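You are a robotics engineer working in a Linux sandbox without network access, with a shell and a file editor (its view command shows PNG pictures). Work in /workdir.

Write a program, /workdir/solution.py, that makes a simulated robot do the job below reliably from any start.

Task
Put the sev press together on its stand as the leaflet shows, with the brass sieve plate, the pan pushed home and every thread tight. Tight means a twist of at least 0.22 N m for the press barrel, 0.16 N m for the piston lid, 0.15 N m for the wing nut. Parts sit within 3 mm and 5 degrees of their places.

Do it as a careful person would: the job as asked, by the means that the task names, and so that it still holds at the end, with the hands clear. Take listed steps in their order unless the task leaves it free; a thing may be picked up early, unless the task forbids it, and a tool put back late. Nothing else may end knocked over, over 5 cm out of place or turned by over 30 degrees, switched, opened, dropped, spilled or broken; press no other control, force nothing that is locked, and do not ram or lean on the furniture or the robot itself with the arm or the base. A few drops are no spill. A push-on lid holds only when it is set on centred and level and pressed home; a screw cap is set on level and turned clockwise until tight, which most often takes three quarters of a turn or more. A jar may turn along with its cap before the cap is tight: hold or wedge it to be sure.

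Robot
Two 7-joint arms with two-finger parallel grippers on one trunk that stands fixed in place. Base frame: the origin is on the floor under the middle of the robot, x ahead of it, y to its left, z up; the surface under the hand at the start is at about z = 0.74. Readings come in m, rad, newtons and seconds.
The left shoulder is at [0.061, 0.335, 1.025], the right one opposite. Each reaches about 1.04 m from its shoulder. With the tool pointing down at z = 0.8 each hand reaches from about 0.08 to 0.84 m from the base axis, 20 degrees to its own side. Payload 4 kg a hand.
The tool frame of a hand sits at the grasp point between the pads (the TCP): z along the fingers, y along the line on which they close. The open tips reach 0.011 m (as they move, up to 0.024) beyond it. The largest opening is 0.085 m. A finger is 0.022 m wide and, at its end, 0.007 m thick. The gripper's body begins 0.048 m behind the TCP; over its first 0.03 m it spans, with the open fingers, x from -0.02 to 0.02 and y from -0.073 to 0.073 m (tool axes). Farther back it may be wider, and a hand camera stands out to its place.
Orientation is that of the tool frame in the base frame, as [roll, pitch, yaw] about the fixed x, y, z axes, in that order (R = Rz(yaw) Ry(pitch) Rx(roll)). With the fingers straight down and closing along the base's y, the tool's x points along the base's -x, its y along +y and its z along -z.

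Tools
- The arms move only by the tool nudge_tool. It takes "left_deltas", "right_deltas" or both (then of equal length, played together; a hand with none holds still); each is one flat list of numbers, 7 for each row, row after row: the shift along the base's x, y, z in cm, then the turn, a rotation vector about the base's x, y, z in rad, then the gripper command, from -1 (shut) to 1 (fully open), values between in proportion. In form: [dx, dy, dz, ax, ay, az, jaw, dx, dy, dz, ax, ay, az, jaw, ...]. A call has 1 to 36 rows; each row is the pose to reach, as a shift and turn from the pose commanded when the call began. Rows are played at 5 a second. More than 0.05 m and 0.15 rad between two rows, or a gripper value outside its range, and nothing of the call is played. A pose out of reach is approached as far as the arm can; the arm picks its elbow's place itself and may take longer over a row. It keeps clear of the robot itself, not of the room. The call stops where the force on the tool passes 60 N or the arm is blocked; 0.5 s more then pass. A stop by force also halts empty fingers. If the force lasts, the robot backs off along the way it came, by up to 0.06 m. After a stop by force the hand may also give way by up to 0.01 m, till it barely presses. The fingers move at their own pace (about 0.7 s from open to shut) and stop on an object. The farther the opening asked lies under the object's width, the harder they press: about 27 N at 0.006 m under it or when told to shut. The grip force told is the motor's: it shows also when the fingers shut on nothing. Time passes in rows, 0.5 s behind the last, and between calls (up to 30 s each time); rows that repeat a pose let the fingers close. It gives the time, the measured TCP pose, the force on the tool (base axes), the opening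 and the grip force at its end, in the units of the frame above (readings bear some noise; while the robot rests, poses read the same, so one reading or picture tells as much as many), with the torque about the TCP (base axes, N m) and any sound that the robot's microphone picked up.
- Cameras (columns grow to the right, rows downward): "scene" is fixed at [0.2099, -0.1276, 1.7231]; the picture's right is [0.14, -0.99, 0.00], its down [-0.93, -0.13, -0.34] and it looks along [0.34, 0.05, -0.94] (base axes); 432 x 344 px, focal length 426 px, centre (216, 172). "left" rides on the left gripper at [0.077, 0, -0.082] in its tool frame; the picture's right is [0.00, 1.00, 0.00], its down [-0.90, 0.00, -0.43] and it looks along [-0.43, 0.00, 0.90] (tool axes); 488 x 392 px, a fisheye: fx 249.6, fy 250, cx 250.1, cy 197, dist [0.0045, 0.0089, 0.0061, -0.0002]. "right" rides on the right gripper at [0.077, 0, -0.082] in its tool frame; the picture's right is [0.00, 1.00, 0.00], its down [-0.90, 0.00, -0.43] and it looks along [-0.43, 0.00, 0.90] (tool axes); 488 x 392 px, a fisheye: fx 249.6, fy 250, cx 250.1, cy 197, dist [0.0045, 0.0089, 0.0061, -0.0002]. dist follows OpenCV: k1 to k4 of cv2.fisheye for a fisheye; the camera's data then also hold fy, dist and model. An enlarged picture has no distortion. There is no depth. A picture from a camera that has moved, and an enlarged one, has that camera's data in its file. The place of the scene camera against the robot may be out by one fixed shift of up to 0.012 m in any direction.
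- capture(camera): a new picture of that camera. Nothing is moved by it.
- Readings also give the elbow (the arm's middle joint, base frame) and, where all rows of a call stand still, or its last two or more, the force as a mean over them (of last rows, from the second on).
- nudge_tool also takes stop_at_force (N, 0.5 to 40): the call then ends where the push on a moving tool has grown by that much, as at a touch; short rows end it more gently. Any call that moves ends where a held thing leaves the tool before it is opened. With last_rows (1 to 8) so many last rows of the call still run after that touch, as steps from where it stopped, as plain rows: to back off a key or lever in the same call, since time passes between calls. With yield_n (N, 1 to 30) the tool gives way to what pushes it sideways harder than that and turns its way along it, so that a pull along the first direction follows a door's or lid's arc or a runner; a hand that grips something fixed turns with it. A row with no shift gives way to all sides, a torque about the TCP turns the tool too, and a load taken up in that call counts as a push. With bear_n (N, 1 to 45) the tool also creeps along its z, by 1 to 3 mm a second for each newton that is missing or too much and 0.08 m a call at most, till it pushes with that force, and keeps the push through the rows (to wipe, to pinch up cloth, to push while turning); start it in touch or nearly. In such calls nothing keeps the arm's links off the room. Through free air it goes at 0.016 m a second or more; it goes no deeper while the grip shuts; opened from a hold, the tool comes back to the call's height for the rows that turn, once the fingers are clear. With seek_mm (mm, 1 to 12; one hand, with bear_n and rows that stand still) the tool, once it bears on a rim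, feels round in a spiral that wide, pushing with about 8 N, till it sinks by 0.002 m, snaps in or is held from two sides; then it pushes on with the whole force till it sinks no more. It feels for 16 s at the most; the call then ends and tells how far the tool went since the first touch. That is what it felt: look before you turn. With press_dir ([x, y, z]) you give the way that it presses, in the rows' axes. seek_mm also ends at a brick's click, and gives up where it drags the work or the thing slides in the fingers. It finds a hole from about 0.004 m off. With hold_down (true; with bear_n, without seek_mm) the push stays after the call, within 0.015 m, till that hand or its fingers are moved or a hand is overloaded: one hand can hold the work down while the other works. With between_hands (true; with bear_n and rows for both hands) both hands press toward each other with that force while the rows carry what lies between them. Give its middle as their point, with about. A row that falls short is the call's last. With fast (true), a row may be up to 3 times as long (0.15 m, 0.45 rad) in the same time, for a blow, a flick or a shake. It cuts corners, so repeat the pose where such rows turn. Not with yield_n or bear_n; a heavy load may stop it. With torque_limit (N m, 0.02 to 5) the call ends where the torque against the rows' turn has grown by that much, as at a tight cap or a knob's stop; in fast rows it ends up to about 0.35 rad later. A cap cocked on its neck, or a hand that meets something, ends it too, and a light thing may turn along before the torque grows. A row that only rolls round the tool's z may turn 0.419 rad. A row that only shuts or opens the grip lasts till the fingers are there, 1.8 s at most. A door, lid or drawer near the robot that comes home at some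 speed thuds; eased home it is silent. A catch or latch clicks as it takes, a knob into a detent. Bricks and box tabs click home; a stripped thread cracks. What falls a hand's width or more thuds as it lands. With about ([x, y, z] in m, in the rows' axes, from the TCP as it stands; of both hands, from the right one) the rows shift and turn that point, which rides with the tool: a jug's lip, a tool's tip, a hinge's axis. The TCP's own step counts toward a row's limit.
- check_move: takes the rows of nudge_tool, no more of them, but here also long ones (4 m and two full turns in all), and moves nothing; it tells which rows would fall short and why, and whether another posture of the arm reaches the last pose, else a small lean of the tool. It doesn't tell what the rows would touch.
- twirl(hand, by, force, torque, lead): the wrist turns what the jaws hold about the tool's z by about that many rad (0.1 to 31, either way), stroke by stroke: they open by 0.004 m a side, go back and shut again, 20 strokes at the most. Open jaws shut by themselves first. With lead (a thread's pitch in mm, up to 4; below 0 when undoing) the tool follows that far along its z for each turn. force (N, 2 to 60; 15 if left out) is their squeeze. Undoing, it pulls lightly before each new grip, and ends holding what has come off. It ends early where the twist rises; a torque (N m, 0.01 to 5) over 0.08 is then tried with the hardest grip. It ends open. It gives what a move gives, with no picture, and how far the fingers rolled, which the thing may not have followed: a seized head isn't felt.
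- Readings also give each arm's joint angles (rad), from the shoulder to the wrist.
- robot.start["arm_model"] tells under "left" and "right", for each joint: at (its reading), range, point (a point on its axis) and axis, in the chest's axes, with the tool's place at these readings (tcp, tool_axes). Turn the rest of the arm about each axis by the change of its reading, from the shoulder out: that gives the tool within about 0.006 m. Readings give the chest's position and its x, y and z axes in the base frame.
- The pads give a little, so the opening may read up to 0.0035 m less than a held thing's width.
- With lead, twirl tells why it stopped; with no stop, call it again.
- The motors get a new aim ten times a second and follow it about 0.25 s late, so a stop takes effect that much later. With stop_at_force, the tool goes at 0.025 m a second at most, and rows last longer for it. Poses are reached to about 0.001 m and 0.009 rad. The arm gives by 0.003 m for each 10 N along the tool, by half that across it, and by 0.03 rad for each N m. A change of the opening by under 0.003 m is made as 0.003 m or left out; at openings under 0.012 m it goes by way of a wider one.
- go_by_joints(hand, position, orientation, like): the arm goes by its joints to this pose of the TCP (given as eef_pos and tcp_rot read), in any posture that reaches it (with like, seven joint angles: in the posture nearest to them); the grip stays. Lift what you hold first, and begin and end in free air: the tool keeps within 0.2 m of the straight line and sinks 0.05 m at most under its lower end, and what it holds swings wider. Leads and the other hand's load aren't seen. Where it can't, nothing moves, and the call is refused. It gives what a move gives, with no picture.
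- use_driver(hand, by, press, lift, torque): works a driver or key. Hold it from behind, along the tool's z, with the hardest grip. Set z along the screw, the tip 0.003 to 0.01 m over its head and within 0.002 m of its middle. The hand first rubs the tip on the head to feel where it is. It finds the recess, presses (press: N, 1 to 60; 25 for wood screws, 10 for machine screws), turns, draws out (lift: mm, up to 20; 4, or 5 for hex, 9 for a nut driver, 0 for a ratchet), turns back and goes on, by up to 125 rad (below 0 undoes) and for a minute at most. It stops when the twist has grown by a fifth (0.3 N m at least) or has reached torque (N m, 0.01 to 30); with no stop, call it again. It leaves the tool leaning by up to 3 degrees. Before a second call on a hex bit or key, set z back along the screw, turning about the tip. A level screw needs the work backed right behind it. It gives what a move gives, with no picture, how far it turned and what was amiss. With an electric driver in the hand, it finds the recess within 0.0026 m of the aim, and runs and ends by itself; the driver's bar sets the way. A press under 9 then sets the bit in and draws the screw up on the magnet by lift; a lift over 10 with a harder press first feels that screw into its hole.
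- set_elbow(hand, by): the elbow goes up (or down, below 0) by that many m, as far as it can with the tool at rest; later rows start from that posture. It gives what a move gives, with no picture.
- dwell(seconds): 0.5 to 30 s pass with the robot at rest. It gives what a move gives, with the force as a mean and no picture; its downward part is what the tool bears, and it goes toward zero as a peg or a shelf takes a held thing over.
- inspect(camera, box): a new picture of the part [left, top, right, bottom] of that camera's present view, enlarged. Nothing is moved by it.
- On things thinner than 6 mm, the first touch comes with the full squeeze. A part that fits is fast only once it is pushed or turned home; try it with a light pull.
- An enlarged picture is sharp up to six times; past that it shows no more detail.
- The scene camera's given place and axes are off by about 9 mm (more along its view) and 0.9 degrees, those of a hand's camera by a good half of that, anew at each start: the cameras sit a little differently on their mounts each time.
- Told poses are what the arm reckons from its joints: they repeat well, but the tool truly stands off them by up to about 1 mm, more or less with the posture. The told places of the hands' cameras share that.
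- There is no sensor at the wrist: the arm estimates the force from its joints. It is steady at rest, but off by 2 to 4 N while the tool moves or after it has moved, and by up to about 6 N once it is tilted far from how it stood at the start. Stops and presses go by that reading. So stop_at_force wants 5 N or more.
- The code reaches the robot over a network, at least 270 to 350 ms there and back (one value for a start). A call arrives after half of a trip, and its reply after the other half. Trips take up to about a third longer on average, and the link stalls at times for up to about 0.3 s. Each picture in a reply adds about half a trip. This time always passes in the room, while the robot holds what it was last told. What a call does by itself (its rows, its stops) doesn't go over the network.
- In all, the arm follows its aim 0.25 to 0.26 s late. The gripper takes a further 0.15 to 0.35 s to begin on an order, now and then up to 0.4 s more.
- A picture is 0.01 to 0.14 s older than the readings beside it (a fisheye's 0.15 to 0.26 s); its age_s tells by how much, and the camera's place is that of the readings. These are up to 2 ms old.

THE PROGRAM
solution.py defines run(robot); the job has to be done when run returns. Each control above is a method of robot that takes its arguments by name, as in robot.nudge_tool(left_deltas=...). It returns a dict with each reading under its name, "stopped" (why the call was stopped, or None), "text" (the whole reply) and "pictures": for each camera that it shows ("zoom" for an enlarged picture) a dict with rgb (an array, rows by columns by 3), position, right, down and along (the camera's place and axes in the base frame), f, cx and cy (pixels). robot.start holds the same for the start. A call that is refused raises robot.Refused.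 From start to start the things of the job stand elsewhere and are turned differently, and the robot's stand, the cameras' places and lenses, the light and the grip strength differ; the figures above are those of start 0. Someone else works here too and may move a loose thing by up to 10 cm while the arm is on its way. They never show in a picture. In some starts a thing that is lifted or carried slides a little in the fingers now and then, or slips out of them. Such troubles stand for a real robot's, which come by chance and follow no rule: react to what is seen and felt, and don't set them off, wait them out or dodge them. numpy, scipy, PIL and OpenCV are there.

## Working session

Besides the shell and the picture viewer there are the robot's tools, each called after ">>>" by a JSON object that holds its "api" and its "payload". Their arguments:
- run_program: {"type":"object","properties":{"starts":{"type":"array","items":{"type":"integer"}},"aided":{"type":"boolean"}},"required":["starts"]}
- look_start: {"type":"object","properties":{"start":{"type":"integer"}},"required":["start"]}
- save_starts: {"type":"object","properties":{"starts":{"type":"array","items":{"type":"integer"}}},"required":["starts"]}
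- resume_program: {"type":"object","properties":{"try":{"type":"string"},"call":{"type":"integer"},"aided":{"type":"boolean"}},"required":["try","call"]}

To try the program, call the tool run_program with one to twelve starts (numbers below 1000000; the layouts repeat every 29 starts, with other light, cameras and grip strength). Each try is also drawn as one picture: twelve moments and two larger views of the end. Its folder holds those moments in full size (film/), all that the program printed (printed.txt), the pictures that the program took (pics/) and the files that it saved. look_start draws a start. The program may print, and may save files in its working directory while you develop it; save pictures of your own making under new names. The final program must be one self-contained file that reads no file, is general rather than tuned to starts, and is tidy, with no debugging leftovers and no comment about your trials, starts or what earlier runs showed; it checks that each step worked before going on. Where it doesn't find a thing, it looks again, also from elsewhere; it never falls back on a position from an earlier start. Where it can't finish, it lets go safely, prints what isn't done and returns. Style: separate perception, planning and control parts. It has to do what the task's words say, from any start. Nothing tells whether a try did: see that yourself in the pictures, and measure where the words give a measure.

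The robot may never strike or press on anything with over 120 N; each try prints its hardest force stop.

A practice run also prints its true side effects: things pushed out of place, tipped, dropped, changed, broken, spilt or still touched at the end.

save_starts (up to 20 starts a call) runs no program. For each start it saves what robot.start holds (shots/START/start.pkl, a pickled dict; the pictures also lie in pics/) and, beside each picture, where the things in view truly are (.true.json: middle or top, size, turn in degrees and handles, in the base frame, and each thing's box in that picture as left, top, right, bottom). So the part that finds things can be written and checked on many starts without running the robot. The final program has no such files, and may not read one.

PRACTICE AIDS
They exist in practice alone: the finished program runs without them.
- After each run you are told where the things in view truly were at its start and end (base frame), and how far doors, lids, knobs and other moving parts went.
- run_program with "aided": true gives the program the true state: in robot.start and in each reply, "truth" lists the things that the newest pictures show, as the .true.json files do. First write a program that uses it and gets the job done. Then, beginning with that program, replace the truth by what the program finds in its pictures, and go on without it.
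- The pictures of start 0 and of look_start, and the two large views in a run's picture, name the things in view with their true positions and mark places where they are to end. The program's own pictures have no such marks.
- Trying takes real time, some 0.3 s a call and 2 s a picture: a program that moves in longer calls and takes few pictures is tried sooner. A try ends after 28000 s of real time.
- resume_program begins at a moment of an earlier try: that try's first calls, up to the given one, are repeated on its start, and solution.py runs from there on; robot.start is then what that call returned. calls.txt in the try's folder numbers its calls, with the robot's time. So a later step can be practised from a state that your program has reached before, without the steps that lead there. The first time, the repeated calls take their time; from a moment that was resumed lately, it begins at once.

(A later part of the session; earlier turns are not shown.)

```bash
cd /workdir && cat src/b_view.py
```

```text
# ======================================================================================
# Perception
# ======================================================================================

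LOOSE = (0.01, 0.01, 0.01, 0.3, 0.3, 0.3)
FLAT = (0.01, 0.01, 0.01, 0.003, 0.003, 0.2)
RESTING = (0.01, 0.01, 0.001, 0.01, 0.01, 0.2)
STILL = (0.001, 0.001, 0.0003, 0.003, 0.003, 0.01)


class Camera:
    """What has been learnt about one camera: its offset on its mount, how its told place differs
    from what the tool's readings give, and its colour cast."""

    def __init__(self):
        self.offset = np.eye(4)
        self.drift = np.zeros(3)
        self.count = 0
        self.gains = np.ones(3, np.float32)

    def compare(self, picture, tool):
        self.count += 1
        self.drift += (apply(tool, MOUNT[:3, 3]) - picture["position"] - self.drift) / self.count

    def balance(self, rgb):
        """Takes the pale table top, which fills most of the picture, as grey."""
        pixels = cv2.blur(rgb, (5, 5))[::3, ::3].reshape(-1, 3).astype(np.float32) + 1
        pixels = pixels[pixels.min(axis=1) > np.percentile(pixels.min(axis=1), 60)]
        tint = np.median(pixels / pixels.mean(axis=1, keepdims=True), axis=0)
        self.gains = (1 / tint).astype(np.float32)


def ramp(values, low, high):
    return np.clip((values - low) / (high - low), 0, 1)


class View:
    """One picture with its camera's pose, its material maps and the fingers that block it."""

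    def __init__(self, picture, camera, opening=None):
        axes = np.column_stack([picture[name] for name in ("right", "down", "along")])
        self.told = pose_of(Rotation.from_matrix(axes).as_matrix(), picture["position"])
        self.camera = camera
        self.blockers = [] if opening is None else [(finger_shape(opening), self.tool)]
        self.focal = np.array([picture["f"], picture.get("fy", picture["f"])])
        self.middle = np.array([picture["cx"], picture["cy"]]) - 0.5
        self.lens = picture["dist"] if picture.get("model") == "fisheye" else None
        self.raw = picture["rgb"]
        self.size = np.array(self.raw.shape[1::-1])
        self.rgb = self.raw.astype(np.float32) / 255 * camera.gains
        self._cache = {}

    @property
    def pose(self):
        return shift(*self.camera.drift) @ self.told @ self.camera.offset

    @property
    def tool(self):
        """The tool's pose when the picture was taken; it is steadier than the readings."""
        return shift(*self.camera.drift) @ self.told @ inverse(MOUNT)

    @property
    def eye(self):
        return self.pose[:3, 3]

    def project(self, points):
        local = apply(inverse(self.pose), points)
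        if self.lens is None:
            return local[..., :2] / np.maximum(local[..., 2:], 1e-3) * self.focal + self.middle
        spread = np.linalg.norm(local[..., :2], axis=-1, keepdims=True)
        angle = np.arctan2(spread, local[..., 2:])
        bent = angle * (1 + sum(k * angle ** (2 * n + 2) for n, k in enumerate(self.lens)))
        return unit(local[..., :2]) * bent * self.focal + self.middle

    def inside(self, pixels, margin=3):
        within = np.all((pixels >= margin) & (pixels <= self.size - 1 - margin), axis=-1)
        if self.lens is not None:
            within &= np.linalg.norm(pixels - self.size / 2, axis=-1) < 0.54 * self.size[0]
        return within

    def sees(self, points, others=()):
        """Which points lie in the picture and are not hidden by the hand or by other bodies."""
        visible = self.inside(self.project(points))
        for shape, pose in self.blockers + list(others):
            back = inverse(pose)
            eye = apply(back, self.eye)
            rays = apply(back, points[visible]) - eye
            depth = np.linalg.norm(rays, axis=1)
            visible[visible] = shape.entry(eye, rays / depth[:, None]) > depth - 1.5 * MM
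        return visible

    def pixels_per_metre(self, point):
        return self.focal[0] / np.linalg.norm(point - self.eye)

    def share(self, material):
        """How much each pixel's colour looks like the material, from 0 to 1."""
        if material not in self._cache:
            red, green, blue = cv2.split(cv2.GaussianBlur(self.rgb, (0, 0), 0.8) + 0.02)
            yellow = (green - blue) / (green + blue)
            warm = (red - green) / (red + green)
            if material == BRASS:
                matt = ramp(yellow, 0.26, 0.38) * ramp(warm, 0.42, 0.34)
                shine = ramp(yellow, 0.05, 0.10) * ramp(warm, 0.055, 0.03) * ramp(green, 0.7, 0.85)
                share = np.maximum(matt, shine) * ramp(warm, -0.08, -0.04)
            elif material == GREEN:
                share = ramp(-warm, 0.06, 0.13) * ramp(yellow, -0.03, 0.02)
            elif material == RED:
                share = ramp(warm - yellow, 0.06, 0.13) * ramp(warm, 0.1, 0.16)
            elif material == WOOD:
                share = ramp(yellow, 0.05, 0.10) * ramp(yellow, 0.38, 0.26) * ramp(warm, 0.03, 0.08)
            elif material == BLACK:
                share = ramp(red + green + blue, 0.9, 0.6) * ramp(np.hypot(yellow, warm), 0.25, 0.15)
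            else:
                share = ramp(np.hypot(yellow, warm), 0.12, 0.07)
            self._cache[material] = share
        return self._cache[material]

    def slopes(self, blur):
        """Brightness and colour gradients at a blur, relative to the local brightness."""
        blur = float(2 ** (np.round(2 * np.log2(max(blur, 1.0))) / 2))
        if ("slopes", blur) not in self._cache:
            mix = np.array([[0.3, 0.55, 0.15], [1.2, -1.2, 0], [0.5, 0.7, -1.2]], np.float32)
            image = cv2.GaussianBlur(self.rgb @ mix.T, (0, 0), blur)
            light = cv2.GaussianBlur(image[..., 0], (0, 0), 2 * blur)[..., None] + 0.1
            gain = 2.5 * np.hypot(blur, 1.0) / 8 / light
            self._cache["slopes", blur] = [cv2.Sobel(image, -1, *d) * gain for d in ((1, 0), (0, 1))]
        return self._cache["slopes", blur]

    def ridges(self, blur):
        """Edge strength from 0 to 1 for each of six directions across the edge."""
        blur = float(2 ** (np.round(2 * np.log2(max(blur, 1.0))) / 2))
        if ("ridges", blur) not in self._cache:
            gx, gy = self.slopes(blur)
            response = np.array([edge_response(gx, gy, *level(a)[:2].astype(np.float32))
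                                 for a in np.arange(6) * np.pi / 6])
            self._cache["ridges", blur] = response / (response + 0.15)
        return self._cache["ridges", blur]


def edge_response(gx, gy, nx, ny):
    """How much stronger the gradient is along the direction n than across it."""
    return np.sqrt(np.maximum(((gx * nx + gy * ny) ** 2 - (gy * nx - gx * ny) ** 2).sum(axis=-1), 0))


def sample(image, pixels):
    pixels = pixels.astype(np.float32)
    return cv2.remap(image, pixels[..., 0], pixels[..., 1], cv2.INTER_LINEAR,
                     borderMode=cv2.BORDER_REPLICATE)


@dataclass
class Matches:
    """Picture edges found beside a shape's edges: how far across each lies and how well it suits."""
    view: View
    edges: Edges
    local: np.ndarray
    across: np.ndarray
    offsets: np.ndarray
    strength: np.ndarray

    def residuals(self, pose, width):
        """Per sample: the remaining gap to the picture's edge, and the weight of that gap."""
        moved = apply(inverse(self.view.pose) @ pose, self.edges.points) - self.local
        gaps = self.offsets - np.sum(moved * self.across, axis=1, keepdims=True)
        likely = self.strength * np.exp(-0.5 * (gaps / width) ** 2)
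        total = likely.sum(axis=1)
        weight = total / (total + 0.15) * np.where(self.edges.contour, 1.0, 0.35)
        return (likely * gaps).sum(axis=1) / np.maximum(total, 1e-9), weight

    def jacobian(self, pose, pivot):
        """How the gaps close as the shape shifts and turns about a pivot (base axes)."""
        across = self.across @ self.view.pose[:3, :3].T
        return np.hstack([across, np.cross(apply(pose, self.edges.points) - pivot, across)])


def colour_step(material, inner, outer):
    """How well the colours on both sides of an outline suit a thing of this material."""
    if material in (STEEL, PAPER):
        return 0.15 + inner * (0.85 - 0.3 * outer)
    return 0.2 + 0.8 * np.maximum(inner - outer, 0)


def match_edges(view, shape, pose, reach, others=(), every=1):
    """Searches the picture across each visible edge of the shape, up to reach on either side."""
    edges = shape.seen_from(apply(inverse(pose), view.eye), every)
    edges = edges.take(view.sees(apply(pose, edges.points), others))
    if len(edges.points) < 4:
        return None
    points, across = apply(pose, edges.points), edges.across @ pose[:3, :3].T
    scale = view.pixels_per_metre(points.mean(axis=0))
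    blur = max(1.0, reach * scale / 9)
    count = max(4, int(reach * scale / (0.7 * blur)))
    steps = np.linspace(-1, 1, 2 * count + 1) * max(reach, 3 / scale)
    pixels = view.project(points[:, None] + steps[:, None] * across[:, None])
    along = view.project(points + MM * unit(np.cross(across, points - view.eye))) - pixels[:, count]
    tx, ty = unit(along).T[:, :, None, None]
    gx, gy = (sample(slope, pixels) for slope in view.slopes(blur))
    response = edge_response(gx, gy, -ty, tx)
    strength = response / (response + 0.15) * (response > 0.04) * view.inside(pixels)
    for material in np.unique(edges.material):
        rows = edges.material == material
        share = np.pad(sample(view.share(material), pixels[rows]), ((0, 0), (3, 3)), mode="edge")
        inner, outer = share[:, :-6], share[:, 6:]
        strength[rows] *= np.where(edges.outline[rows, None], colour_step(material, inner, outer), 0.5)
    left, middle, right = response[:, :-2], response[:, 1:-1], response[:, 2:]
    peaks = strength[:, 1:-1] * ((middle > left) & (middle >= right))
    between = 0.5 * (left - right) / np.minimum(left - 2 * middle + right, -1e-6)
    offsets = steps[1:-1] + np.clip(between, -0.5, 0.5) * (steps[1] - steps[0])
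    best = np.argsort(-peaks, axis=1)[:, :4]
    back = inverse(view.pose)
    return Matches(view, edges, apply(back, points), across @ back[:3, :3].T,
                   np.take_along_axis(offsets, best, 1), np.take_along_axis(peaks, best, 1))


def stepped(pose, step, pivot):
    return shift(*step[:3]) @ turn(step[3:], pivot) @ pose


def refine(shape, pose, views, reaches, others=(), spread=LOOSE, axes=np.eye(3), cameras=(), anchors=()):
    """Fits a pose to the edges in the views, searching up to each reach (mm) in turn.

    spread tells how far the pose may be off along and about the axes. The given cameras' offsets
    are fitted too; anchors are (view, shape, pose) of bodies whose places are known.
    """
    size = 6 + 6 * len(cameras)
    frame = np.kron(np.eye(2), axes)
    prior = np.diag(np.tile([0.01] * 3 + [0.015] * 3, size // 6) ** -2.0)
    prior[:6, :6] = frame @ np.diag(np.asarray(spread, float) ** -2) @ frame.T
    moved = np.zeros(size)
    for reach in np.array(reaches) * MM:
        every = 1 + int(reach / shape.step / 2)
        found = [(match_edges(view, shape, pose, reach, others, every), None) for view in views]
        found += [(match_edges(view, body, place, reach), place) for view, body, place in anchors]
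        for width in (reach / 2, reach / 3, reach / 4):
            pivot = apply(pose, shape.centre)
            normal, pull = prior.copy(), -prior @ moved
            for matches, place in found:
                if matches is None:
                    continue
                gaps, weights = matches.residuals(pose if place is None else place, width)
                weights *= 60 / max(len(gaps), 60) / (width ** 2 + (0.3 * MM) ** 2)
                rows = np.zeros((len(gaps), size))
                if place is None:
                    rows[:, :6] = matches.jacobian(pose, pivot)
                if matches.view.camera in cameras:
                    first = 6 + 6 * cameras.index(matches.view.camera)
                    rows[:, first:first + 6] = -np.hstack([matches.across, np.cross(matches.local, matches.across)])
                normal += rows.T @ (rows * weights[:, None])
                pull += rows.T @ (gaps * weights)
            step = np.linalg.solve(normal, pull)
            moved += step
            pose = stepped(pose, step[:6], pivot)
            for camera, part in zip(cameras, step[6:].reshape(-1, 6)):
                camera.offset = camera.offset @ stepped(np.eye(4), part, np.zeros(3))
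    return pose


def agreement(shape, pose, views, others=(), width=0.7 * MM):
    """How much of the shape's visible outline the views bear out, from 0 to 1."""
    scores = []
    for view in views:
        matches = match_edges(view, shape, pose, 2 * width, others)
        if matches is not None and matches.edges.outline.sum() >= 6:
            best = (matches.strength * np.exp(-0.5 * (matches.offsets / width) ** 2)).max(axis=1)
            weights = np.where(matches.edges.outline, 1.0, 0.15)
            scores.append(np.average(best, weights=weights))
    return float(np.prod(scores) ** (1 / len(scores))) if scores else 0.0


@functools.lru_cache(maxsize=None)
def outline_from(shape, direction):
    edges = shape.seen_from(shape.centre + max(0.27, 2 * shape.radius) * unit(direction))
    chosen = np.flatnonzero(edges.outline)
    return edges.take(chosen[np.linspace(0, len(chosen) - 1, 64).astype(int)])


def scan(view, shape, poses, offsets, cell):
    """Scores the outline at each pose, shifted by each offset; also gives the share in sight."""
    eyes = [apply(inverse(pose), view.eye) - shape.centre for pose in poses]
    outlines = [outline_from(shape, tuple(np.round(6 * unit(eye)))) for eye in eyes]
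    points = np.vstack([apply(pose, edges.points) for pose, edges in zip(poses, outlines)])
    across = np.vstack([edges.across @ pose[:3, :3].T for pose, edges in zip(poses, outlines)])
    materials = np.concatenate([edges.material for edges in outlines])
    visible = view.sees(points)
    scores = np.zeros((len(points), len(offsets)), np.float32)
    for material in np.unique(materials[visible]):
        rows = visible & (materials == material)
        pixels = view.project(points[rows])
        rates = np.stack([view.project(points[rows] + MM * axis) - pixels for axis in (X, Y, Z)], axis=1) / MM
        outward = view.project(points[rows] + cell * across[rows]) - pixels
        places = pixels[:, None] + offsets @ rates
        ridges = view.ridges(0.6 * cell * view.pixels_per_metre(points[rows][0]))
        sector = np.round(np.arctan2(outward[:, 1], outward[:, 0]) * 6 / np.pi).astype(int) % 6
        column, row = np.moveaxis(np.clip(np.round(places), 0, view.size - 1).astype(int), -1, 0)
        inner, outer = (sample(view.share(material), places + side * outward[:, None]) for side in (-1, 1))
        scores[rows] = ridges[sector[:, None], row, column] * colour_step(material, inner, outer)
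    return scores.reshape(len(poses), -1, len(offsets)).mean(axis=1), visible.reshape(len(poses), -1).mean(axis=1)


def best_places(shape, poses, views, offsets, cell):
    """Each pose at its best offset, as (score, pose), best first."""
    scans = [scan(view, shape, poses, offsets, cell) for view in views]
    total = sum(scores for scores, _ in scans) / (sum(seen for _, seen in scans)[:, None] + 0.15)
    return [(float(total[k].max()), shift(*offsets[total[k].argmax()]) @ poses[k])
            for k in np.argsort(-total.max(axis=1))]


def grid(radius, cell, heights=None):
    line = np.arange(-int(radius / cell), int(radius / cell) + 1) * cell
    return np.array(list(itertools.product(line, line, line if heights is None else heights)))


def search(thing, views, middle, radius, cell, heights, count):
    """The best few distinct resting poses of a thing round a point, as (score, pose)."""
    poses = []
    for rest, turns in thing.rests:
        steps = max(1, int(turns * thing.shape.radius * 2 * np.pi / (3 * cell))) if turns else 1
        poses += [shift(*middle[:2], TABLE) @ turn(Z * 2 * np.pi * turns * k / steps) @ rest for k in range(steps)]
    found = []
    for score, pose in best_places(thing.shape, poses, views, grid(radius, cell, heights), cell):
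        if len(found) < count and all(thing.turn_between(pose, other) > 0.45 for _, other in found):
            found.append((score, pose))
    return found


def tipped(thing, views, pose, cell):
    """The best pose among those tipped a little from the given one."""
    centre = apply(pose, thing.shape.centre)
    poses = [turn(rotvec, centre) @ pose for rotvec in grid(0.35, 0.17, (-0.12, 0, 0.12))]
    return best_places(thing.shape, poses, views, grid(3.5 * cell, cell), cell)[0][1]


def sightings(thing, views, area):
    """Likely poses of a thing in overview pictures of an area (two corners), best first."""
    cell = float(np.clip(thing.shape.radius / 15, 0.002, 0.005))
    line = np.arange(-1, 1, 0.004 / (0.03 + thing.shape.radius)) * (0.03 + thing.shape.radius)
    patch = np.array(list(itertools.product(line, line, [0])))
    found = []
    for x, y in itertools.product(*(np.arange(low + 0.03, high + 0.03, 0.06) for low, high in zip(*area))):
        middle = np.array([x, y, TABLE + 0.015])
        ring = middle + 0.05 * np.array([level(angle) for angle in range(6)])
        view = max(views, key=lambda v: v.sees(ring).sum() ** 2 * v.pixels_per_metre(middle))
        pixels = view.project(middle + patch)[None]
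        traces = sample(view.share(thing.colour), pixels) * sample(view.ridges(1).max(axis=0), pixels)
        if view.sees(ring).sum() >= 3 and np.sum(traces * view.inside(pixels) > 0.25) >= 3:
            found += search(thing, [view], middle, 0.032, cell, [thing.lift / 2], 1)
    kept = []
    for score, pose in sorted(found, key=lambda entry: -entry[0]):
        centre = apply(pose, thing.shape.centre)
        if all(np.linalg.norm(centre - apply(other, thing.shape.centre)) > 0.03 for other in kept):
            kept.append(pose)
    return kept


def laid_flat(thing, pose):
    """The nearest pose in which the thing rests flat, or None if it is well off all of them."""
    ups = [rest[2, :3] for rest, _ in thing.rests]
    if not thing.folds:
        ups = [turn(Z * (heading(pose[2]) - heading(up)))[:3, :3] @ up for up in ups]
    tilt = min((swing(pose[:3, :3] @ up, Z) for up in ups), key=np.linalg.norm)
    return turn(tilt, apply(pose, thing.shape.centre)) @ pose if np.linalg.norm(tilt) < 0.12 else None


def polish(thing, views, pose, others=(), reaches=(2.5, 1.5, 1.2)):
    """Refines a pose, taking it as flat unless a tilt fits clearly better; gives (agreement, pose)."""
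    width = 0.7 * MM + thing.shape.radius / 150
    free = refine(thing.shape, pose, views, reaches, others, LOOSE if thing.lift else RESTING)
    fits = [(agreement(thing.shape, free, views, others, width), free)]
    for start in (pose, free) if thing.lift else ():
        flat = laid_flat(thing, start)
        if flat is not None:
            flat = refine(thing.shape, flat, views, reaches, others, FLAT)
            fits.append((agreement(thing.shape, flat, views, others, width) + 0.03, flat))
    return max(fits, key=lambda fit: fit[0])


def recognise(thing, views, middle, others=(), radius=0.016):
    """The pose near a point that fits close views best, as (agreement, pose)."""
    cell = float(np.clip(thing.shape.radius / 20, 0.0015, 0.005))
    heights = np.linspace(0, thing.lift, 1 + round(thing.lift / 0.005))
    reaches = (3 * cell / MM, 2 * cell / MM, 2.5, 1.5, 1.2)
    poses = [pose for _, pose in search(thing, views, middle, radius, cell, heights, 6 if thing.lift else 2)]
    if thing.lift:
        poses += [tipped(thing, views, pose, cell) for pose in poses]
    return max((polish(thing, views, pose, others, reaches) for pose in poses), key=lambda fit: fit[0])


def knurl_balance(pose, views):
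    """How much more ribbed the barrel's upper half is than its lower half, as a logarithm."""
    ribbing = np.full(2, 1e-4)
    for view in views:
        angles = heading(apply(inverse(pose), view.eye)) + np.linspace(-1, 1, 100)
        ring = 25 * np.array([level(angle) for angle in angles])
        for k, low in enumerate((23, 42)):
            points = apply(pose, (ring + np.linspace(low, low + 10, 12)[:, None, None] * Z) * MM)
            line = np.log(sample(view.rgb[..., 1], view.project(points)).mean(axis=0) + 0.05)
            ribs = line - np.convolve(np.pad(line, 4, mode="edge"), np.ones(9) / 9, "valid")
            ribbing[k] += np.median(np.abs(ribs))
    return float(np.log(ribbing[1] / ribbing[0]))


def find_leaflet(shape, views):
    """The pose of the leaflet, which stands at the back of the table and faces the robot."""
    poses = [shift(x, y, TABLE) @ turn(Z * yaw) for x in np.arange(0.7, 1.0, 0.06)
             for y in np.arange(-0.18, 0.2, 0.06) for yaw in np.linspace(-0.2, 0.2, 9)]
    best = best_places(shape, poses, views, grid(0.031, 0.006, [0]), 0.006)[:4]
    fits = [refine(shape, pose, views, (15, 10, 6, 4), spread=RESTING) for _, pose in best]
    return max(((agreement(shape, pose, views, width=0.003), pose) for pose in fits), key=lambda fit: fit[0])


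def fit_camera(stand, views, middle, camera, pads):
    """Fits a camera's offset and the stand's pose to views of the stand; gives (agreement, pose)."""
    camera.offset = np.eye(4)
    pose = search(stand, views, middle, 0.025, 0.007, [0], 1)[0][1]
    for reaches, tilt in (((16, 12, 9, 6, 4, 3), 0.01), ((2, 1.5, 1, 1), 0.005)):
        pose = refine(stand.shape, pose, views, reaches, spread=(0.01, 0.01, 0.001, tilt, tilt, 0.2),
                      cameras=[camera], anchors=pads)
    return agreement(stand.shape, pose, views), pose


def settled(shape, pose, supports):
    """The pose moved up or down onto the table or a support, if it is within 3 mm of resting."""
    points = apply(pose, shape.probes)
    ground = np.full(len(points), TABLE)
    for support, place in supports:
        local = apply(inverse(place), points)
        for prism in support.prisms:
            over = prism.distance(local * [1, 1, 0] + (prism.z[1] - 2 * MM) * Z) < -1.5 * MM
            ground[over] = np.maximum(ground[over], place[2, 3] + prism.z[1])
    gap = (points[:, 2] - ground).min()
    return shift(z=-gap) @ pose if abs(gap) < 0.003 else pose


def overlaps(body, others):
    """Whether a body takes up much the same place as one of the others."""
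    points = apply(body[1], body[0].probes)
    return any(np.mean(shape.distance(apply(inverse(pose), points)) < 0.005) > 0.5 for shape, pose in others)


def share_in_sight(body, view, others):
    shape, pose = body
    edges = shape.seen_from(apply(inverse(pose), view.eye), 3)
    return view.sees(apply(pose, edges.points), others).mean()


def held_pose(shape, expected, view, others):
    """The pose of a thing between the fingers, as (agreement, pose); unless the view shows
    clearly otherwise, it is taken to lie near the expected one."""
    axes = view.tool[:3, :3]
    near = refine(shape, expected, [view], (3, 2, 1.5, 1, 1), others, (0.001, 0.0005, 0.001, 0.01, 0.03, 0.02), axes)
    far = refine(shape, expected, [view], (8, 5, 3, 2, 1.5, 1), others, (0.005, 0.001, 0.005, 0.02, 0.2, 0.05), axes)
    near, far = ((agreement(shape, pose, [view], others), pose) for pose in (near, far))
    return far if far[0] > 1.2 * near[0] else near


def square_turn(lid, views):
    """The turn about the lid's axis that brings its model's square onto the real one."""
    _, square, stud = (Shape([prism], 1.0) for prism in spindle_prisms())

    def fit(angle):
        found = [match_edges(view, square, lid @ turn(Z * angle), 0.8 * MM, [(stud, lid)]) for view in views]
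        return sum((matches.strength * np.exp(-0.5 * (matches.offsets / (0.4 * MM)) ** 2)).max(axis=1).mean()
                   for matches in found if matches is not None)

    angles = np.radians(np.arange(0, 90, 3))
    scores = np.array([fit(angle) for angle in angles])
    return angles[np.argmax(2 * scores + np.roll(scores, 1) + np.roll(scores, -1))]


def hidden_share(eye, point, radius, bodies):
    """How much of a level disc round a point the bodies hide from an eye."""
    targets = point + radius * np.array([level(angle) for angle in range(6)])
    hidden = np.zeros(len(targets), bool)
    for shape, pose in bodies:
        start, ends = apply(inverse(pose), eye), apply(inverse(pose), targets)
        hidden |= shape.entry(start, unit(ends - start)) < np.linalg.norm(ends - start, axis=1) - 0.01
    return hidden.mean()
```

```bash
cd /workdir && cat src/c_reach.py src/c_tasks.py
```

```text
# ======================================================================================
# Planning
# ======================================================================================

ROOM = (-0.75, 0.53)
DETOURS = ((0, 0), (0.09, 0), (0.13, 0), (0.09, 0.05), (0.17, 0), (0.13, 0.06), (0.24, 0), (0.17, 0.1),
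           (0.24, 0.05), (0.24, 0.12), (0.24, 0.2), (0.3, 0.12), (0.3, 0.25), (0.05, 0), (0.05, 0.05))


class Kinematics:
    """An arm's posture for a tool pose, with the elbow at the top of its circle."""

    def __init__(self, model, chest):
        points = np.array(model["point"])
        self.shoulder = np.array([*points[0, :2], points[1, 2]]) + chest
        self.upper = np.linalg.norm(points[3] - points[1])
        self.fore = np.linalg.norm(points[5] - points[3])
        self.hand = np.linalg.norm(model["tcp"] - points[5])
        self.outward = np.sign(self.shoulder[1])

    def posture(self, poses):
        """The elbow's place, the wrist's distance, and the forearm twist, wrist bend and roll."""
        poses = np.asarray(poses)
        tool_x, tool_z = poses[..., :3, 0], poses[..., :3, 2]
        wrist = poses[..., :3, 3] - self.hand * tool_z
        span = np.linalg.norm(wrist - self.shoulder, axis=-1, keepdims=True)
        along = (wrist - self.shoulder) / span
        hinge = unit(np.cross(Z, along))
        foot = (self.upper ** 2 - self.fore ** 2 + span ** 2) / (2 * span)
        rise = np.sqrt(np.maximum(self.upper ** 2 - foot ** 2, 0))
        elbow = self.shoulder + foot * along + rise * np.cross(along, hinge)
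        forearm = unit(wrist - elbow)
        pitch_axis = unit(np.cross(forearm, tool_z))
        twist = np.arctan2(np.sum(np.cross(hinge, pitch_axis) * forearm, -1), np.sum(hinge * pitch_axis, -1))
        bend = np.arccos(np.clip(np.sum(forearm * tool_z, -1), -1, 1))
        roll = np.arctan2(-np.sum(pitch_axis * tool_x, -1), np.sum(np.cross(tool_z, pitch_axis) * tool_x, -1))
        return elbow, span[..., 0], twist, bend, roll

    def roll(self, poses):
        return self.posture(poses)[4]

    def slack(self, poses, any_roll=False):
        """How far the poses are inside the reach: in m, with 0.1 m for each rad of joint travel."""
        _, span, twist, bend, roll = self.posture(poses)
        angles = [2.3 - np.abs(twist), bend - 0.4, 1.92 - bend, 2.7 - np.abs(roll) * (not any_roll)]
        return np.min([self.upper + self.fore - 0.011 - span, span - 0.3, 0.1 * np.min(angles, axis=0)], axis=0)

    def joints(self, pose):
        elbow, span, twist, bend, roll = self.posture(pose)
        upper = elbow - self.shoulder
        ahead = unit((pose[:3, 3] - self.hand * pose[:3, 2] - self.shoulder) * [1, 1, 0])
        crook = np.arccos((span ** 2 - self.upper ** 2 - self.fore ** 2) / (2 * self.upper * self.fore))
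        angles = [-self.outward * heading(ahead), np.arctan2(upper @ ahead, upper[2]), 0.0, crook,
                  self.outward * twist, bend, self.outward * roll]
        return [float(angle) for angle in angles]

    def blend(self, start, end):
        """Poses from start to end, rolling the way round that keeps the last joint off its stop."""
        tilt = swing(start[:3, 2], end[:3, 2])
        rest = inverse(turn(tilt) @ start) @ end
        spin = heading(rest[:3, 0])
        for _ in range(2):
            travel = np.linalg.norm(end[:3, 3] - start[:3, 3])
            count = int(max(travel / 0.03, np.hypot(spin, np.linalg.norm(tilt)) / 0.11)) + 1
            path = np.array([turn(tilt * t) @ start @ turn(Z * spin * t) for t in np.linspace(0, 1, count + 1)])
            path[:, :3, 3] = np.linspace(start[:3, 3], end[:3, 3], count + 1)
            rolls = self.roll(path)
            wraps = np.round((np.unwrap(rolls)[-1] - rolls[-1]) / (2 * np.pi))
            if not wraps:
                break
            spin -= 2 * np.pi * wraps
        return path[1:]


def straight(start, end, step=0.03):
    """Poses along the short way from start to end."""
    rotvec = rotvec_between(start, end)
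    travel = end[:3, 3] - start[:3, 3]
    count = int(max(np.linalg.norm(travel) / step, np.linalg.norm(rotvec) / 0.11)) + 1
    return np.array([shift(*(travel * t)) @ turn(rotvec * t, start[:3, 3]) @ start
                     for t in np.linspace(0, 1, count + 1)[1:]])


def clearance(moving, obstacles, limit=0.03, floor=TABLE):
    """The least distance of the moving bodies from the obstacles, the table and the room."""
    for shape, pose in moving:
        corners = apply(pose, shape.corners)
        limit = min(limit, corners[:, 2].min() - floor, ROOM[1] - corners[:, 1].max(),
                    corners[:, 1].min() - ROOM[0])
        for obstacle in obstacles:
            if limit > 0:
                limit = gap_between((shape, pose), obstacle, limit)
    return limit


def carried(load, pose):
    return [(shape, pose @ offset) for shape, offset in load]


def route(kinematics, start, goal, load, obstacles):
    """A clear path for the tool and its load, lifted and drawn in as far as needed, or None."""
    ends = min(clearance(carried(load, pose), obstacles) for pose in (start, goal))
    slack = min(0.0, *kinematics.slack([start, goal])) - 0.004
    far = np.linalg.norm(goal[:2, 3] - start[:2, 3]) > 0.1 or np.linalg.norm(rotvec_between(start, goal)) > 0.6
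    floors = [min(shape.lowest(pose) for shape, pose in carried(load, end)) for end in (start, goal)]

    def via(pose, rise, pull):
        inward = unit((kinematics.shoulder - pose[:3, 3]) * [1, 1, 0])
        return shift(*(pull * inward + max(rise, 0) * Z)) @ pose

    for height, pull in DETOURS:
        if far and not height:
            continue
        stops = [via(pose, TABLE + height - floor, pull) for pose, floor in zip((start, goal), floors)]
        stops = [start] + [stop for stop, end in zip(stops, (start, goal)) if not np.allclose(stop, end)] + [goal]
        path = np.concatenate([kinematics.blend(a, b) for a, b in itertools.pairwise(stops)])
        if kinematics.slack(path).min() < slack:
            continue
        away = np.minimum(*(np.linalg.norm(path[:, :3, 3] - end[:3, 3], axis=1) for end in (start, goal)))
        needed = np.minimum(0.02, 0.7 * ends - 0.001 + 0.15 * away)
        if all(clearance(carried(load, pose), obstacles, 0.021) >= least for pose, least in zip(path, needed)):
            return path
    return None


@functools.lru_cache(maxsize=None)
def sight_lines():
    """Tool axes, and rays of the hand's camera that pass clear of the fingers, for viewing."""
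    axes, rays, costs = [], [], []
    for azimuth, lean, bearing, aside in itertools.product(
            np.arange(24) * np.pi / 12, (0, 0.2, 0.4, -0.2), (0.05, 0.25, 0.42), (0, 0.35, -0.35)):
        axes.append(turn(Z * azimuth) @ DOWN @ turn(-Y * lean))
        rays.append(unit([-np.sin(bearing), np.sin(aside), np.cos(bearing)]))
        costs.append(0.5 * abs(lean) + 0.4 * abs(aside) + 0.3 * abs(bearing - 0.3))
    return np.array(axes), np.array(rays), np.array(costs)


def viewpoints(kinematics, start, point, distance, slant, eyes=()):
    """Reachable tool poses that view the point at about this slant and from a new side, best first."""
    poses, rays, costs = (values.copy() for values in sight_lines())
    sight = np.einsum("nij,nj->ni", poses[:, :3, :3], rays)
    poses[:, :3, 3] = point - distance * sight - poses[:, :3, :3] @ MOUNT[:3, 3]
    costs += 3 * np.abs(np.arccos(-sight[:, 2]) - slant)
    costs += np.linalg.norm(poses[:, :3, 3] - start[:3, 3], axis=1)
    costs += 0.15 * np.abs(kinematics.roll(poses) - kinematics.roll(start))
    for eye in eyes:
        costs += 4 * np.maximum(0.85 - np.arccos(np.clip(sight @ unit(point - eye), -1, 1)), 0)
    order = [k for k in np.argsort(costs)]
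    reachable = kinematics.slack(poses) > 0.005
    return [(costs[k], poses[k]) for k in order if reachable[k]]


SLANTS = (35, 45, 55, 65, 90, 115, 125, 135, 145, 180)
APPROACH = 0.045
SPOTS = list(itertools.product((0.40, 0.36, 0.44), (0.0, -0.08, 0.08, -0.16, 0.16, -0.24, 0.24)))
ASIDE = -1


@dataclass
class Pinch:
    """A family of pinches (mm, degrees): the heading of the closing line, the width along it and a
    point on it; the tool's leans about it; how far the tips may reach past the point; the greatest
    lean with which the part can be fitted. In a grounded pinch the tips have to touch the floor."""
    bearing: float
    width: float
    point: tuple
    leans: tuple
    depths: tuple
    fit_lean: float = -1
    cost: float = 0.0
    grounded: bool = False


PINCHES = {
    "pan": [Pinch(0, 3.4, (51.7, 0, 32), (0, 15, 30), (12, 8, 4), 30)],
    "cup": [Pinch(90, 58.1, (0, 0, 19), (0, 15, 30), (6, 4, 2), 30),
            Pinch(65, 58.1, (0, 0, 19), (0, 15), (6, 4), 15, 0.3),
            Pinch(115, 58.1, (0, 0, 19), (0, 15), (6, 4), 15, 0.3),
            Pinch(90, 58.1, (0, 0, 13), SLANTS, (8, 4), cost=0.3)],
    "sieve plate": [Pinch(0, 49.4, (0, 0, 1.35), (0, 12, 24), (3.5, 2.6), 24),
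                    Pinch(0, 49.4, (0, 0, 1.35), (0,), (0.7,), 0, 1.0, grounded=True)],
    "barrel": [Pinch(0, 50.0, (0, 0, 55), (0,), (16, 8), 0),
               Pinch(0, 50.0, (0, 0, 40), SLANTS, (12, 6)),
               Pinch(0, 50.0, (0, 0, 58), SLANTS[:5], (10,), cost=0.4),
               Pinch(0, 50.0, (0, 0, 20), SLANTS[2:], (10,), cost=0.4)],
    "lid": [Pinch(0, 59.4, (0, 0, 17), (0,), (3,), 0),
            Pinch(0, 59.4, (0, 0, 13.6), SLANTS, (10, 7, 4))],
    "crank": [Pinch(90, 19.6, (0, 0, 5.5), (0, 15, 30), (3.5, 1.5, -0.5), 30),
              Pinch(0, 17.4, (62, 0, 23), (0, *SLANTS), (7, 4), cost=0.3),
              Pinch(90, 17.4, (62, 0, 23), (0, 20), (10,), cost=0.5)],
    "wing nut": [Pinch(0, 35.6, (0, 0, 13), (0, 15), (9, 5), 15),
                 Pinch(0, 35.6, (0, 0, 14), (45, 135, 150, 180), (5,), cost=0.5),
                 *[Pinch(roll, 35.4, (0, 0, 15), (80, 90), (6,), grounded=True) for roll in (0, 8, -8, 16, -16)]],
}


@dataclass(eq=False)
class Grasp:
    """A pinch: the tool's pose in the thing's frame and the width between the pads. A rough one
    serves only to put the thing aside, as the thing may turn in the fingers."""
    tool: np.ndarray
    width: float
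    cost: float
    fits: bool = False
    grounded: bool = False
    rough: bool = False


def contact_length(shape, tool, width):
    """The length over which the shorter of the two pads touches the shape, were it a little off."""
    x, y, z = apply(inverse(tool), shape.points).T
    under = (np.abs(x) < 0.010) & (np.abs(tip_reach(width) - 0.0195 - z) < 0.018)
    touches = [under & (side * y > width / 2 - 0.8 * MM) for side in (1, -1)]
    return min(np.hypot(np.ptp(x[touch]), np.ptp(z[touch])) if touch.any() else 0.0 for touch in touches)


def fingers_clear(shape, tool, width):
    return gap_between((finger_shape(width + 0.004), tool), (shape, np.eye(4)), MM) > 0.6 * MM


@functools.lru_cache(maxsize=None)
def grasps_of(thing):
    grasps = []
    for pinch in PINCHES[thing.name]:
        bearing, width = np.radians(pinch.bearing), pinch.width * MM
        for lean, depth in itertools.product({side * lean for lean in pinch.leans for side in (1, -1)}, pinch.depths):
            tool = (shift(*np.array(pinch.point) * MM) @ turn(level(bearing) * np.radians(lean))
                    @ turn(Z * (bearing + np.pi / 2)) @ DOWN @ shift(z=depth * MM - tip_reach(width)))
            length = 5 * MM if pinch.grounded else contact_length(thing.shape, tool, width)
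            if length > 1.2 * MM and fingers_clear(thing.shape, tool, width):
                fits = abs(lean) <= pinch.fit_lean
                cost = pinch.cost + 2 * MM / length + 0.025 * (max(pinch.depths) - depth) + 0.01 * abs(lean) * fits
                grasps += [Grasp(tool @ turn(Z * flip), width, cost, fits, pinch.grounded) for flip in (0, np.pi)]
    return grasps


def rough_grasps(thing):
    """Pinches from above for a thing as it lies, the better the more squarely the pads meet it."""
    points = apply(thing.pose, thing.shape.points) - thing.centre
    grasps = []
    for bearing, lean in itertools.product(np.arange(18) * np.pi / 18, (0, 0.3, -0.3)):
        axes = turn(Z * bearing) @ DOWN @ turn(Y * lean)
        x, y, z = (points @ axes[:3, :3]).T
        found = []
        for offset, tip in itertools.product(np.arange(x.min(), x.max(), 0.003),
                                             np.arange(z.max() - MM, z.min() + 0.004, -0.002)):
            firm = (np.abs(x - offset) < 0.0095) & (z < tip - 0.002) & (z > tip - 0.035)
            near = (np.abs(x - offset) < 0.0125) & (z < tip + MM)
            if firm.sum() < 8 or np.ptp(y[near]) > WIDEST - 0.012:
                continue
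            pads = [np.column_stack([x, z])[firm & (side * y > (side * y[firm]).max() - 0.7 * MM)] for side in (1, -1)]
            skew = np.linalg.norm(pads[0][:, None] - pads[1], axis=-1).min() / max(np.ptp(y[firm]), MM)
            margin = tip - max(pad[:, 1].min() for pad in pads)
            slope = np.ptp(y[near]) - np.ptp(y[firm])
            cost = 3 * skew + 150 * slope + 25 * abs(offset) + 0.003 / min(margin, 0.01)
            if cost < 3:
                found.append((cost, offset, tip, (y[near].max() + y[near].min()) / 2, np.ptp(y[near])))
        for cost, offset, tip, middle, width in sorted(found)[:6]:
            tool = inverse(thing.pose) @ shift(*thing.centre) @ axes @ shift(offset, middle, tip - tip_reach(width))
            if fingers_clear(thing.shape, tool, width):
                grasps += [Grasp(tool @ turn(Z * flip), width, 0.5 + cost, rough=True) for flip in (0, np.pi)]
    return grasps


@dataclass
class Move:
    """Which arm takes a thing, how, and the poses along which the thing is then set down."""
    arm: object
    grasp: Grasp
    source: np.ndarray
    opening: float
    way: np.ndarray
    cost: float


def posture_cost(kinematics, tools, width, back=APPROACH):
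    """What it costs to have the tool at each pose and to back off from it: infinite out of reach
    or in the table."""
    slack = np.minimum(kinematics.slack(tools), kinematics.slack(tools @ shift(z=-back)) + 0.003)
    lowest = (tools[..., 2, :3] @ hand_shape(width).corners.T).min(axis=-1) + tools[..., 2, 3]
    cost = (12 * np.maximum(0.03 - slack, 0) + 0.04 * np.abs(kinematics.roll(tools))
            + 0.6 * (1 + tools[..., 2, 2]) ** 2 + 0.5 * np.abs(tools[..., 2, 1]))
    return np.where((slack > 0.002) & (lowest > TABLE + 0.4 * MM), cost, np.inf)


def stroke_cost(kinematics, strokes, width):
    """The same for rows of poses, which count as infinite where the wrist would have to unwind."""
    smooth = np.abs(np.diff(kinematics.roll(strokes), axis=1)).max(axis=1) < 2
    return np.where(smooth, posture_cost(kinematics, strokes, width, 0.0).max(axis=1), np.inf)


@dataclass
class Surroundings:
    """What a hand has to mind: floors, which the fingers may come very near, and other obstacles."""
    arms: list
    floors: list
    obstacles: list

    def crowding(self, arm, tools, opening):
        """What it costs to have the hand at these poses: infinite where it is too near to things."""
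        hands = [(hand_shape(opening), tool) for tool in tools]
        parked = [(hand_shape(WIDEST), other.rest) for other in self.arms if other is not arm]
        gap = 3 * clearance(hands, self.floors, 0.003)
        gap = clearance(hands, self.obstacles + parked, gap, floor=0)
        return 1.5 * (1 - gap / 0.009) ** 2 if gap > 1.2 * MM else np.inf

    def best_stroke(self, strokes, opening, prices=0.0):
        """The arm and the row of tool poses that suit best, or None."""
        strokes = np.array(strokes)
        options = [(cost, arm, stroke) for arm in self.arms
                   for cost, stroke in zip(stroke_cost(arm.kinematics, strokes, opening) + prices, strokes)]
        least, best = np.inf, None
        for cost, arm, stroke in sorted(options, key=lambda option: option[0]):
            if cost < least:
                cost += self.crowding(arm, stroke, opening)
                if cost < least:
                    least, best = cost, (arm, stroke)
        return best

    def free_spots(self, radius):
        disc = Shape([tube(radius / MM, (1, 90), PAPER)], 8.0)
        spots = [shift(*spot, TABLE) for spot in SPOTS]
        return [spot for spot in spots if clearance([(disc, spot)], self.floors + self.obstacles, floor=0) > 0]


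def rested(shape, pose):
    """The pose into which a thing rocks when it is let go on the table."""
    if pose[2, 2] > 0.5:
        pose = turn(swing(pose[:3, 2], Z), pose[:3, 3]) @ pose
    return shift(z=TABLE - shape.lowest(pose)) @ pose


class Planner:
    """Finds how to bring one thing to its seat, setting it down on the way where it must.

    Each of the ways is a row of poses that ends at the seat. stops counts the set-downs of a plan;
    with ASIDE the thing is merely put on a free spot as it lies.
    """

    def __init__(self, thing, room, ways=()):
        self.thing, self.room, self.ways = thing, room, np.array(ways)
        self.known = {}

    def next_move(self):
        """The first move of the shortest plan, and how often that plan sets the thing down."""
        for stops in range(4 if self.seat_in_reach() else 0):
            move = self.move(self.thing.pose, stops)
            if move:
                return move, stops
        return None, None

    def seat_in_reach(self):
        return len(self.ways) and any(self.recall(self.delivery, arm, grasp, 0)[1] is not None
                                      for arm in self.room.arms for grasp in grasps_of(self.thing) if grasp.fits)

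    def recall(self, method, *arguments):
        key = (method.__name__, *(a.tobytes() if isinstance(a, np.ndarray) else a for a in arguments))
            self.known[key] = method(*arguments)

    def stagings(self, stops):
        """Ways down onto free spots of the table: upright at the last stop, also lying before."""
        upright = [turn(X * tilt) for tilt in sorted({0.0, self.thing.rock, -self.thing.rock}, key=abs)]
        lying = [turn(X * np.pi / 2), turn(-X * np.pi / 2)]
        as_now = [pose_of(twin[:3, :3]) for twin in self.thing.twins(self.thing.pose)[:self.thing.folds or 1]]
        rests = {ASIDE: [pose_of(self.thing.pose[:3, :3])], 1: upright}.get(stops, upright + lying)
        rests = [rest @ shift(*-self.thing.shape.centre) for rest in rests + as_now * (stops > 1 and self.thing.rock > 0)]
        poses = [spot @ turn(Z * k * np.pi / 6) @ shift(z=-self.thing.shape.lowest(rest)) @ rest
                 for rest in rests for spot in self.room.free_spots(self.thing.shape.radius + 0.03)[:9] for k in range(12)]
        return np.array([[shift(z=0.025) @ pose, pose] for pose in poses]).reshape(-1, 2, 4, 4)

    def access(self, arm, grasp, pose, outward=(0.0, 0.015, 0.03, APPROACH)):
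        """The cost and the opening with which the hand can come at, or leave, the thing."""
        tool = pose @ grasp.tool
        best, closed = (np.inf, None), self.room.crowding(arm, [tool], grasp.width)
        for extra, penalty in ((0.022, 0.0), (0.013, 0.15), (0.008, 0.5)):
            if closed + penalty < best[0]:
                opening = min(grasp.width + extra, WIDEST)
                cost = self.room.crowding(arm, [tool @ shift(z=-back) for back in outward], opening)
                best = min(best, (max(cost, closed) + penalty, opening), key=lambda entry: entry[0])
        return best

    def way_costs(self, arm, grasp, stops):
        ways = self.recall(self.stagings, stops) if stops else self.ways
        tools = ways @ grasp.tool
        tools = np.concatenate([tools, tools[:, -1:] @ shift(z=-min(APPROACH, self.thing.shape.radius))], axis=1)
        return ways, stroke_cost(arm.kinematics, tools, grasp.width) + (0.001 * np.arange(len(ways)) if stops else 0)

    def delivery(self, arm, grasp, stops):
        """The cost and the way of setting the thing down from this grasp so that the plan can go on."""
        ways, costs = self.recall(self.way_costs, arm, grasp, stops)
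        best = (np.inf, None)
        for k in np.argsort(costs)[:40]:
            if costs[k] >= best[0] - 0.25:
                break
            cost = costs[k] + max(self.room.crowding(arm, ways[k] @ grasp.tool, grasp.width),
                                  self.access(arm, grasp, ways[k][-1], (0.0, APPROACH))[0])
            if cost < best[0] and stops > 0:
                onward = self.recall(self.move, rested(self.thing.shape, ways[k][-1]), stops - 1)
                cost = cost + 0.1 * onward.cost if onward else np.inf
            best = min(best, (cost, ways[k]), key=lambda entry: entry[0])
        return best

    def move(self, pose, stops):
        """The cheapest move from this pose in a plan with so many stops, or None."""
        sources = pose[None] if stops == ASIDE else self.thing.twins(pose)
        grasps = rough_grasps(self.thing) if stops == ASIDE else grasps_of(self.thing)
        options = []
        for arm, grasp in itertools.product(self.room.arms, grasps):
            if stops or grasp.fits:
                tools = sources @ grasp.tool
                costs = posture_cost(arm.kinematics, tools, grasp.width) + grasp.cost
                if grasp.grounded:
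                    costs[(np.abs(tools[:, 2, 1]) > 0.08) | (tools[:, 2, 2] > -0.95)] = np.inf
                if np.isfinite(costs).any():
                    onward = self.recall(self.way_costs, arm, grasp, stops)[1].min(initial=np.inf)
                    options += [(cost + onward, cost, arm, grasp, source) for cost, source in zip(costs, sources)]
        best = None
        for bound, cost, arm, grasp, source in sorted(options, key=lambda option: option[0]):
            limit = best.cost - 0.15 if best else np.inf
            if bound >= limit:
                break
            access, opening = self.recall(self.access, arm, grasp, source)
            if bound + access < limit:
                onward, way = self.recall(self.delivery, arm, grasp, stops)
                if cost + access + onward < limit:
                    best = Move(arm, grasp, source, opening, way, cost + access + onward)
        return best


@dataclass
class Seat:
    """Where a part goes, in mm over its base's origin: at the end, when it is merely set on, and
    when it is lined up above; with the turns (degrees) in which it may go on."""
    base: str
    final: float
    stop: float
    hover: float
    turns: tuple = tuple(range(0, 360, 15))


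SEATS = {"cup": Seat("stand", 56.3, 56.3, 86, (90, 270)),
         "sieve plate": Seat("cup", 8, 31, 40),
         "barrel": Seat("cup", 10.5, 17, 36),
         "lid": Seat("barrel", 57.3, 63.3, 87.5),
         "crank": Seat("lid", 58, 58, 88, (0, 90, 180, 270)),
         "wing nut": Seat("lid", 69, 75, 87)}
PAN_HOME = shift(0.008, 0, 0.0075)
HIGHEST_WORK = 0.245


def ways_down(seat, base):
    return [[base @ shift(z=height * MM) @ turn(Z * np.radians(angle)) for height in (seat.hover, seat.stop)]
            for angle in seat.turns]


def pan_ways(pan, stand, others):
    """Clear ways in under the ring, from level to nose first, that end a little short of home."""
    ways = []
    for pitch in np.radians((0, 18, 35)):
        outside = 50 + 18 * np.sin(pitch)
        noses = ((outside, 42, 1), (outside, 13, 1), (25, 12.5, 0.9), (0, 10.5, 0.62), (-25, 9.5, 0.28), (-32, 9, 0))
        way = [stand @ shift(x * MM, 0, z * MM) @ turn(-Y * pitch * share) @ shift(0.05) for x, z, share in noses]
        if clearance([(pan, pose) for pose in way], others) > 0.002:
            ways.append(way)
    return ways


def pushes(home):
    """Strokes in which the side of the shut fingers pushes the pan home by its tab."""
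    strokes = []
    for lean, tilt, flip in itertools.product((0, 0.17, 0.35), (0, 0.3, -0.3), (0, np.pi)):
        below = 0.016 if lean or tilt else 0.032
        tool = (shift(0.0534, 0, 0.042) @ turn(-Y * lean) @ turn(X * tilt, (0, 0, -0.008))
                @ shift(0.011, 0, tip_reach(0) - below) @ turn(Z * flip) @ DOWN)
        strokes.append([home @ shift(x, 0, z) @ tool for x, z in ((0.02, 0.04), (0.02, 0), (0, 0))])
    return strokes


def plunges(place, height, opening, back, leans=(0,)):
    """Strokes that bring the fingertips down the axis of a place to a height, in any turn."""
    tools = [place @ shift(z=height) @ turn(Z * angle) @ DOWN @ turn(Y * lean) @ shift(z=-tip_reach(opening))
             for angle in np.arange(12) * np.pi / 6 for lean in leans]
    return [[tool @ shift(z=-back), tool] for tool in tools]


def stand_shift(stand, arms, others):
    """A short clear slide of the stand that brings its top well into reach; zero if it is already."""
    def slack(step):
        tool = shift(*(stand.pose[:3, 3] + step + HIGHEST_WORK * Z)) @ DOWN
        return min(0.012, max(arm.kinematics.slack(tool, any_roll=True) for arm in arms))

    steps = [length * level(np.pi + angle) for length in (0.02, 0.028, 0.036, 0.044)
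             for angle in (0, 0.15, -0.15, 0.3, -0.3, 0.45, -0.45, 0.7, -0.7)]
    room = min(0.005, clearance([stand.body], others, floor=0) - MM)
    steps = [step for step in steps if slack(step) > slack(0 * step)
             and clearance([(stand.shape, shift(*step) @ stand.pose)], others, floor=0) > room]
    return max(steps, key=slack, default=np.zeros(3))


def drags(stand, step):
    """Strokes that take the stand by its ring and slide it, and prices for how they would twist it."""
    strokes, prices = [], []
    for angle, flip in itertools.product(np.radians((0, 25, -25, 180, 155, -155)), (1, -1)):
        tool = stand @ shift(*(0.0362 * level(angle) + 0.076 * Z)) @ turn(Z * (angle + flip * np.pi / 2)) @ DOWN
        strokes.append([shift(z=0.04) @ tool, tool, shift(*step) @ tool])
        prices.append(20 * abs(np.cross(tool[:3, 3] - apply(stand, 0.02 * X), unit(step))[2]))
    return strokes, np.array(prices)
```

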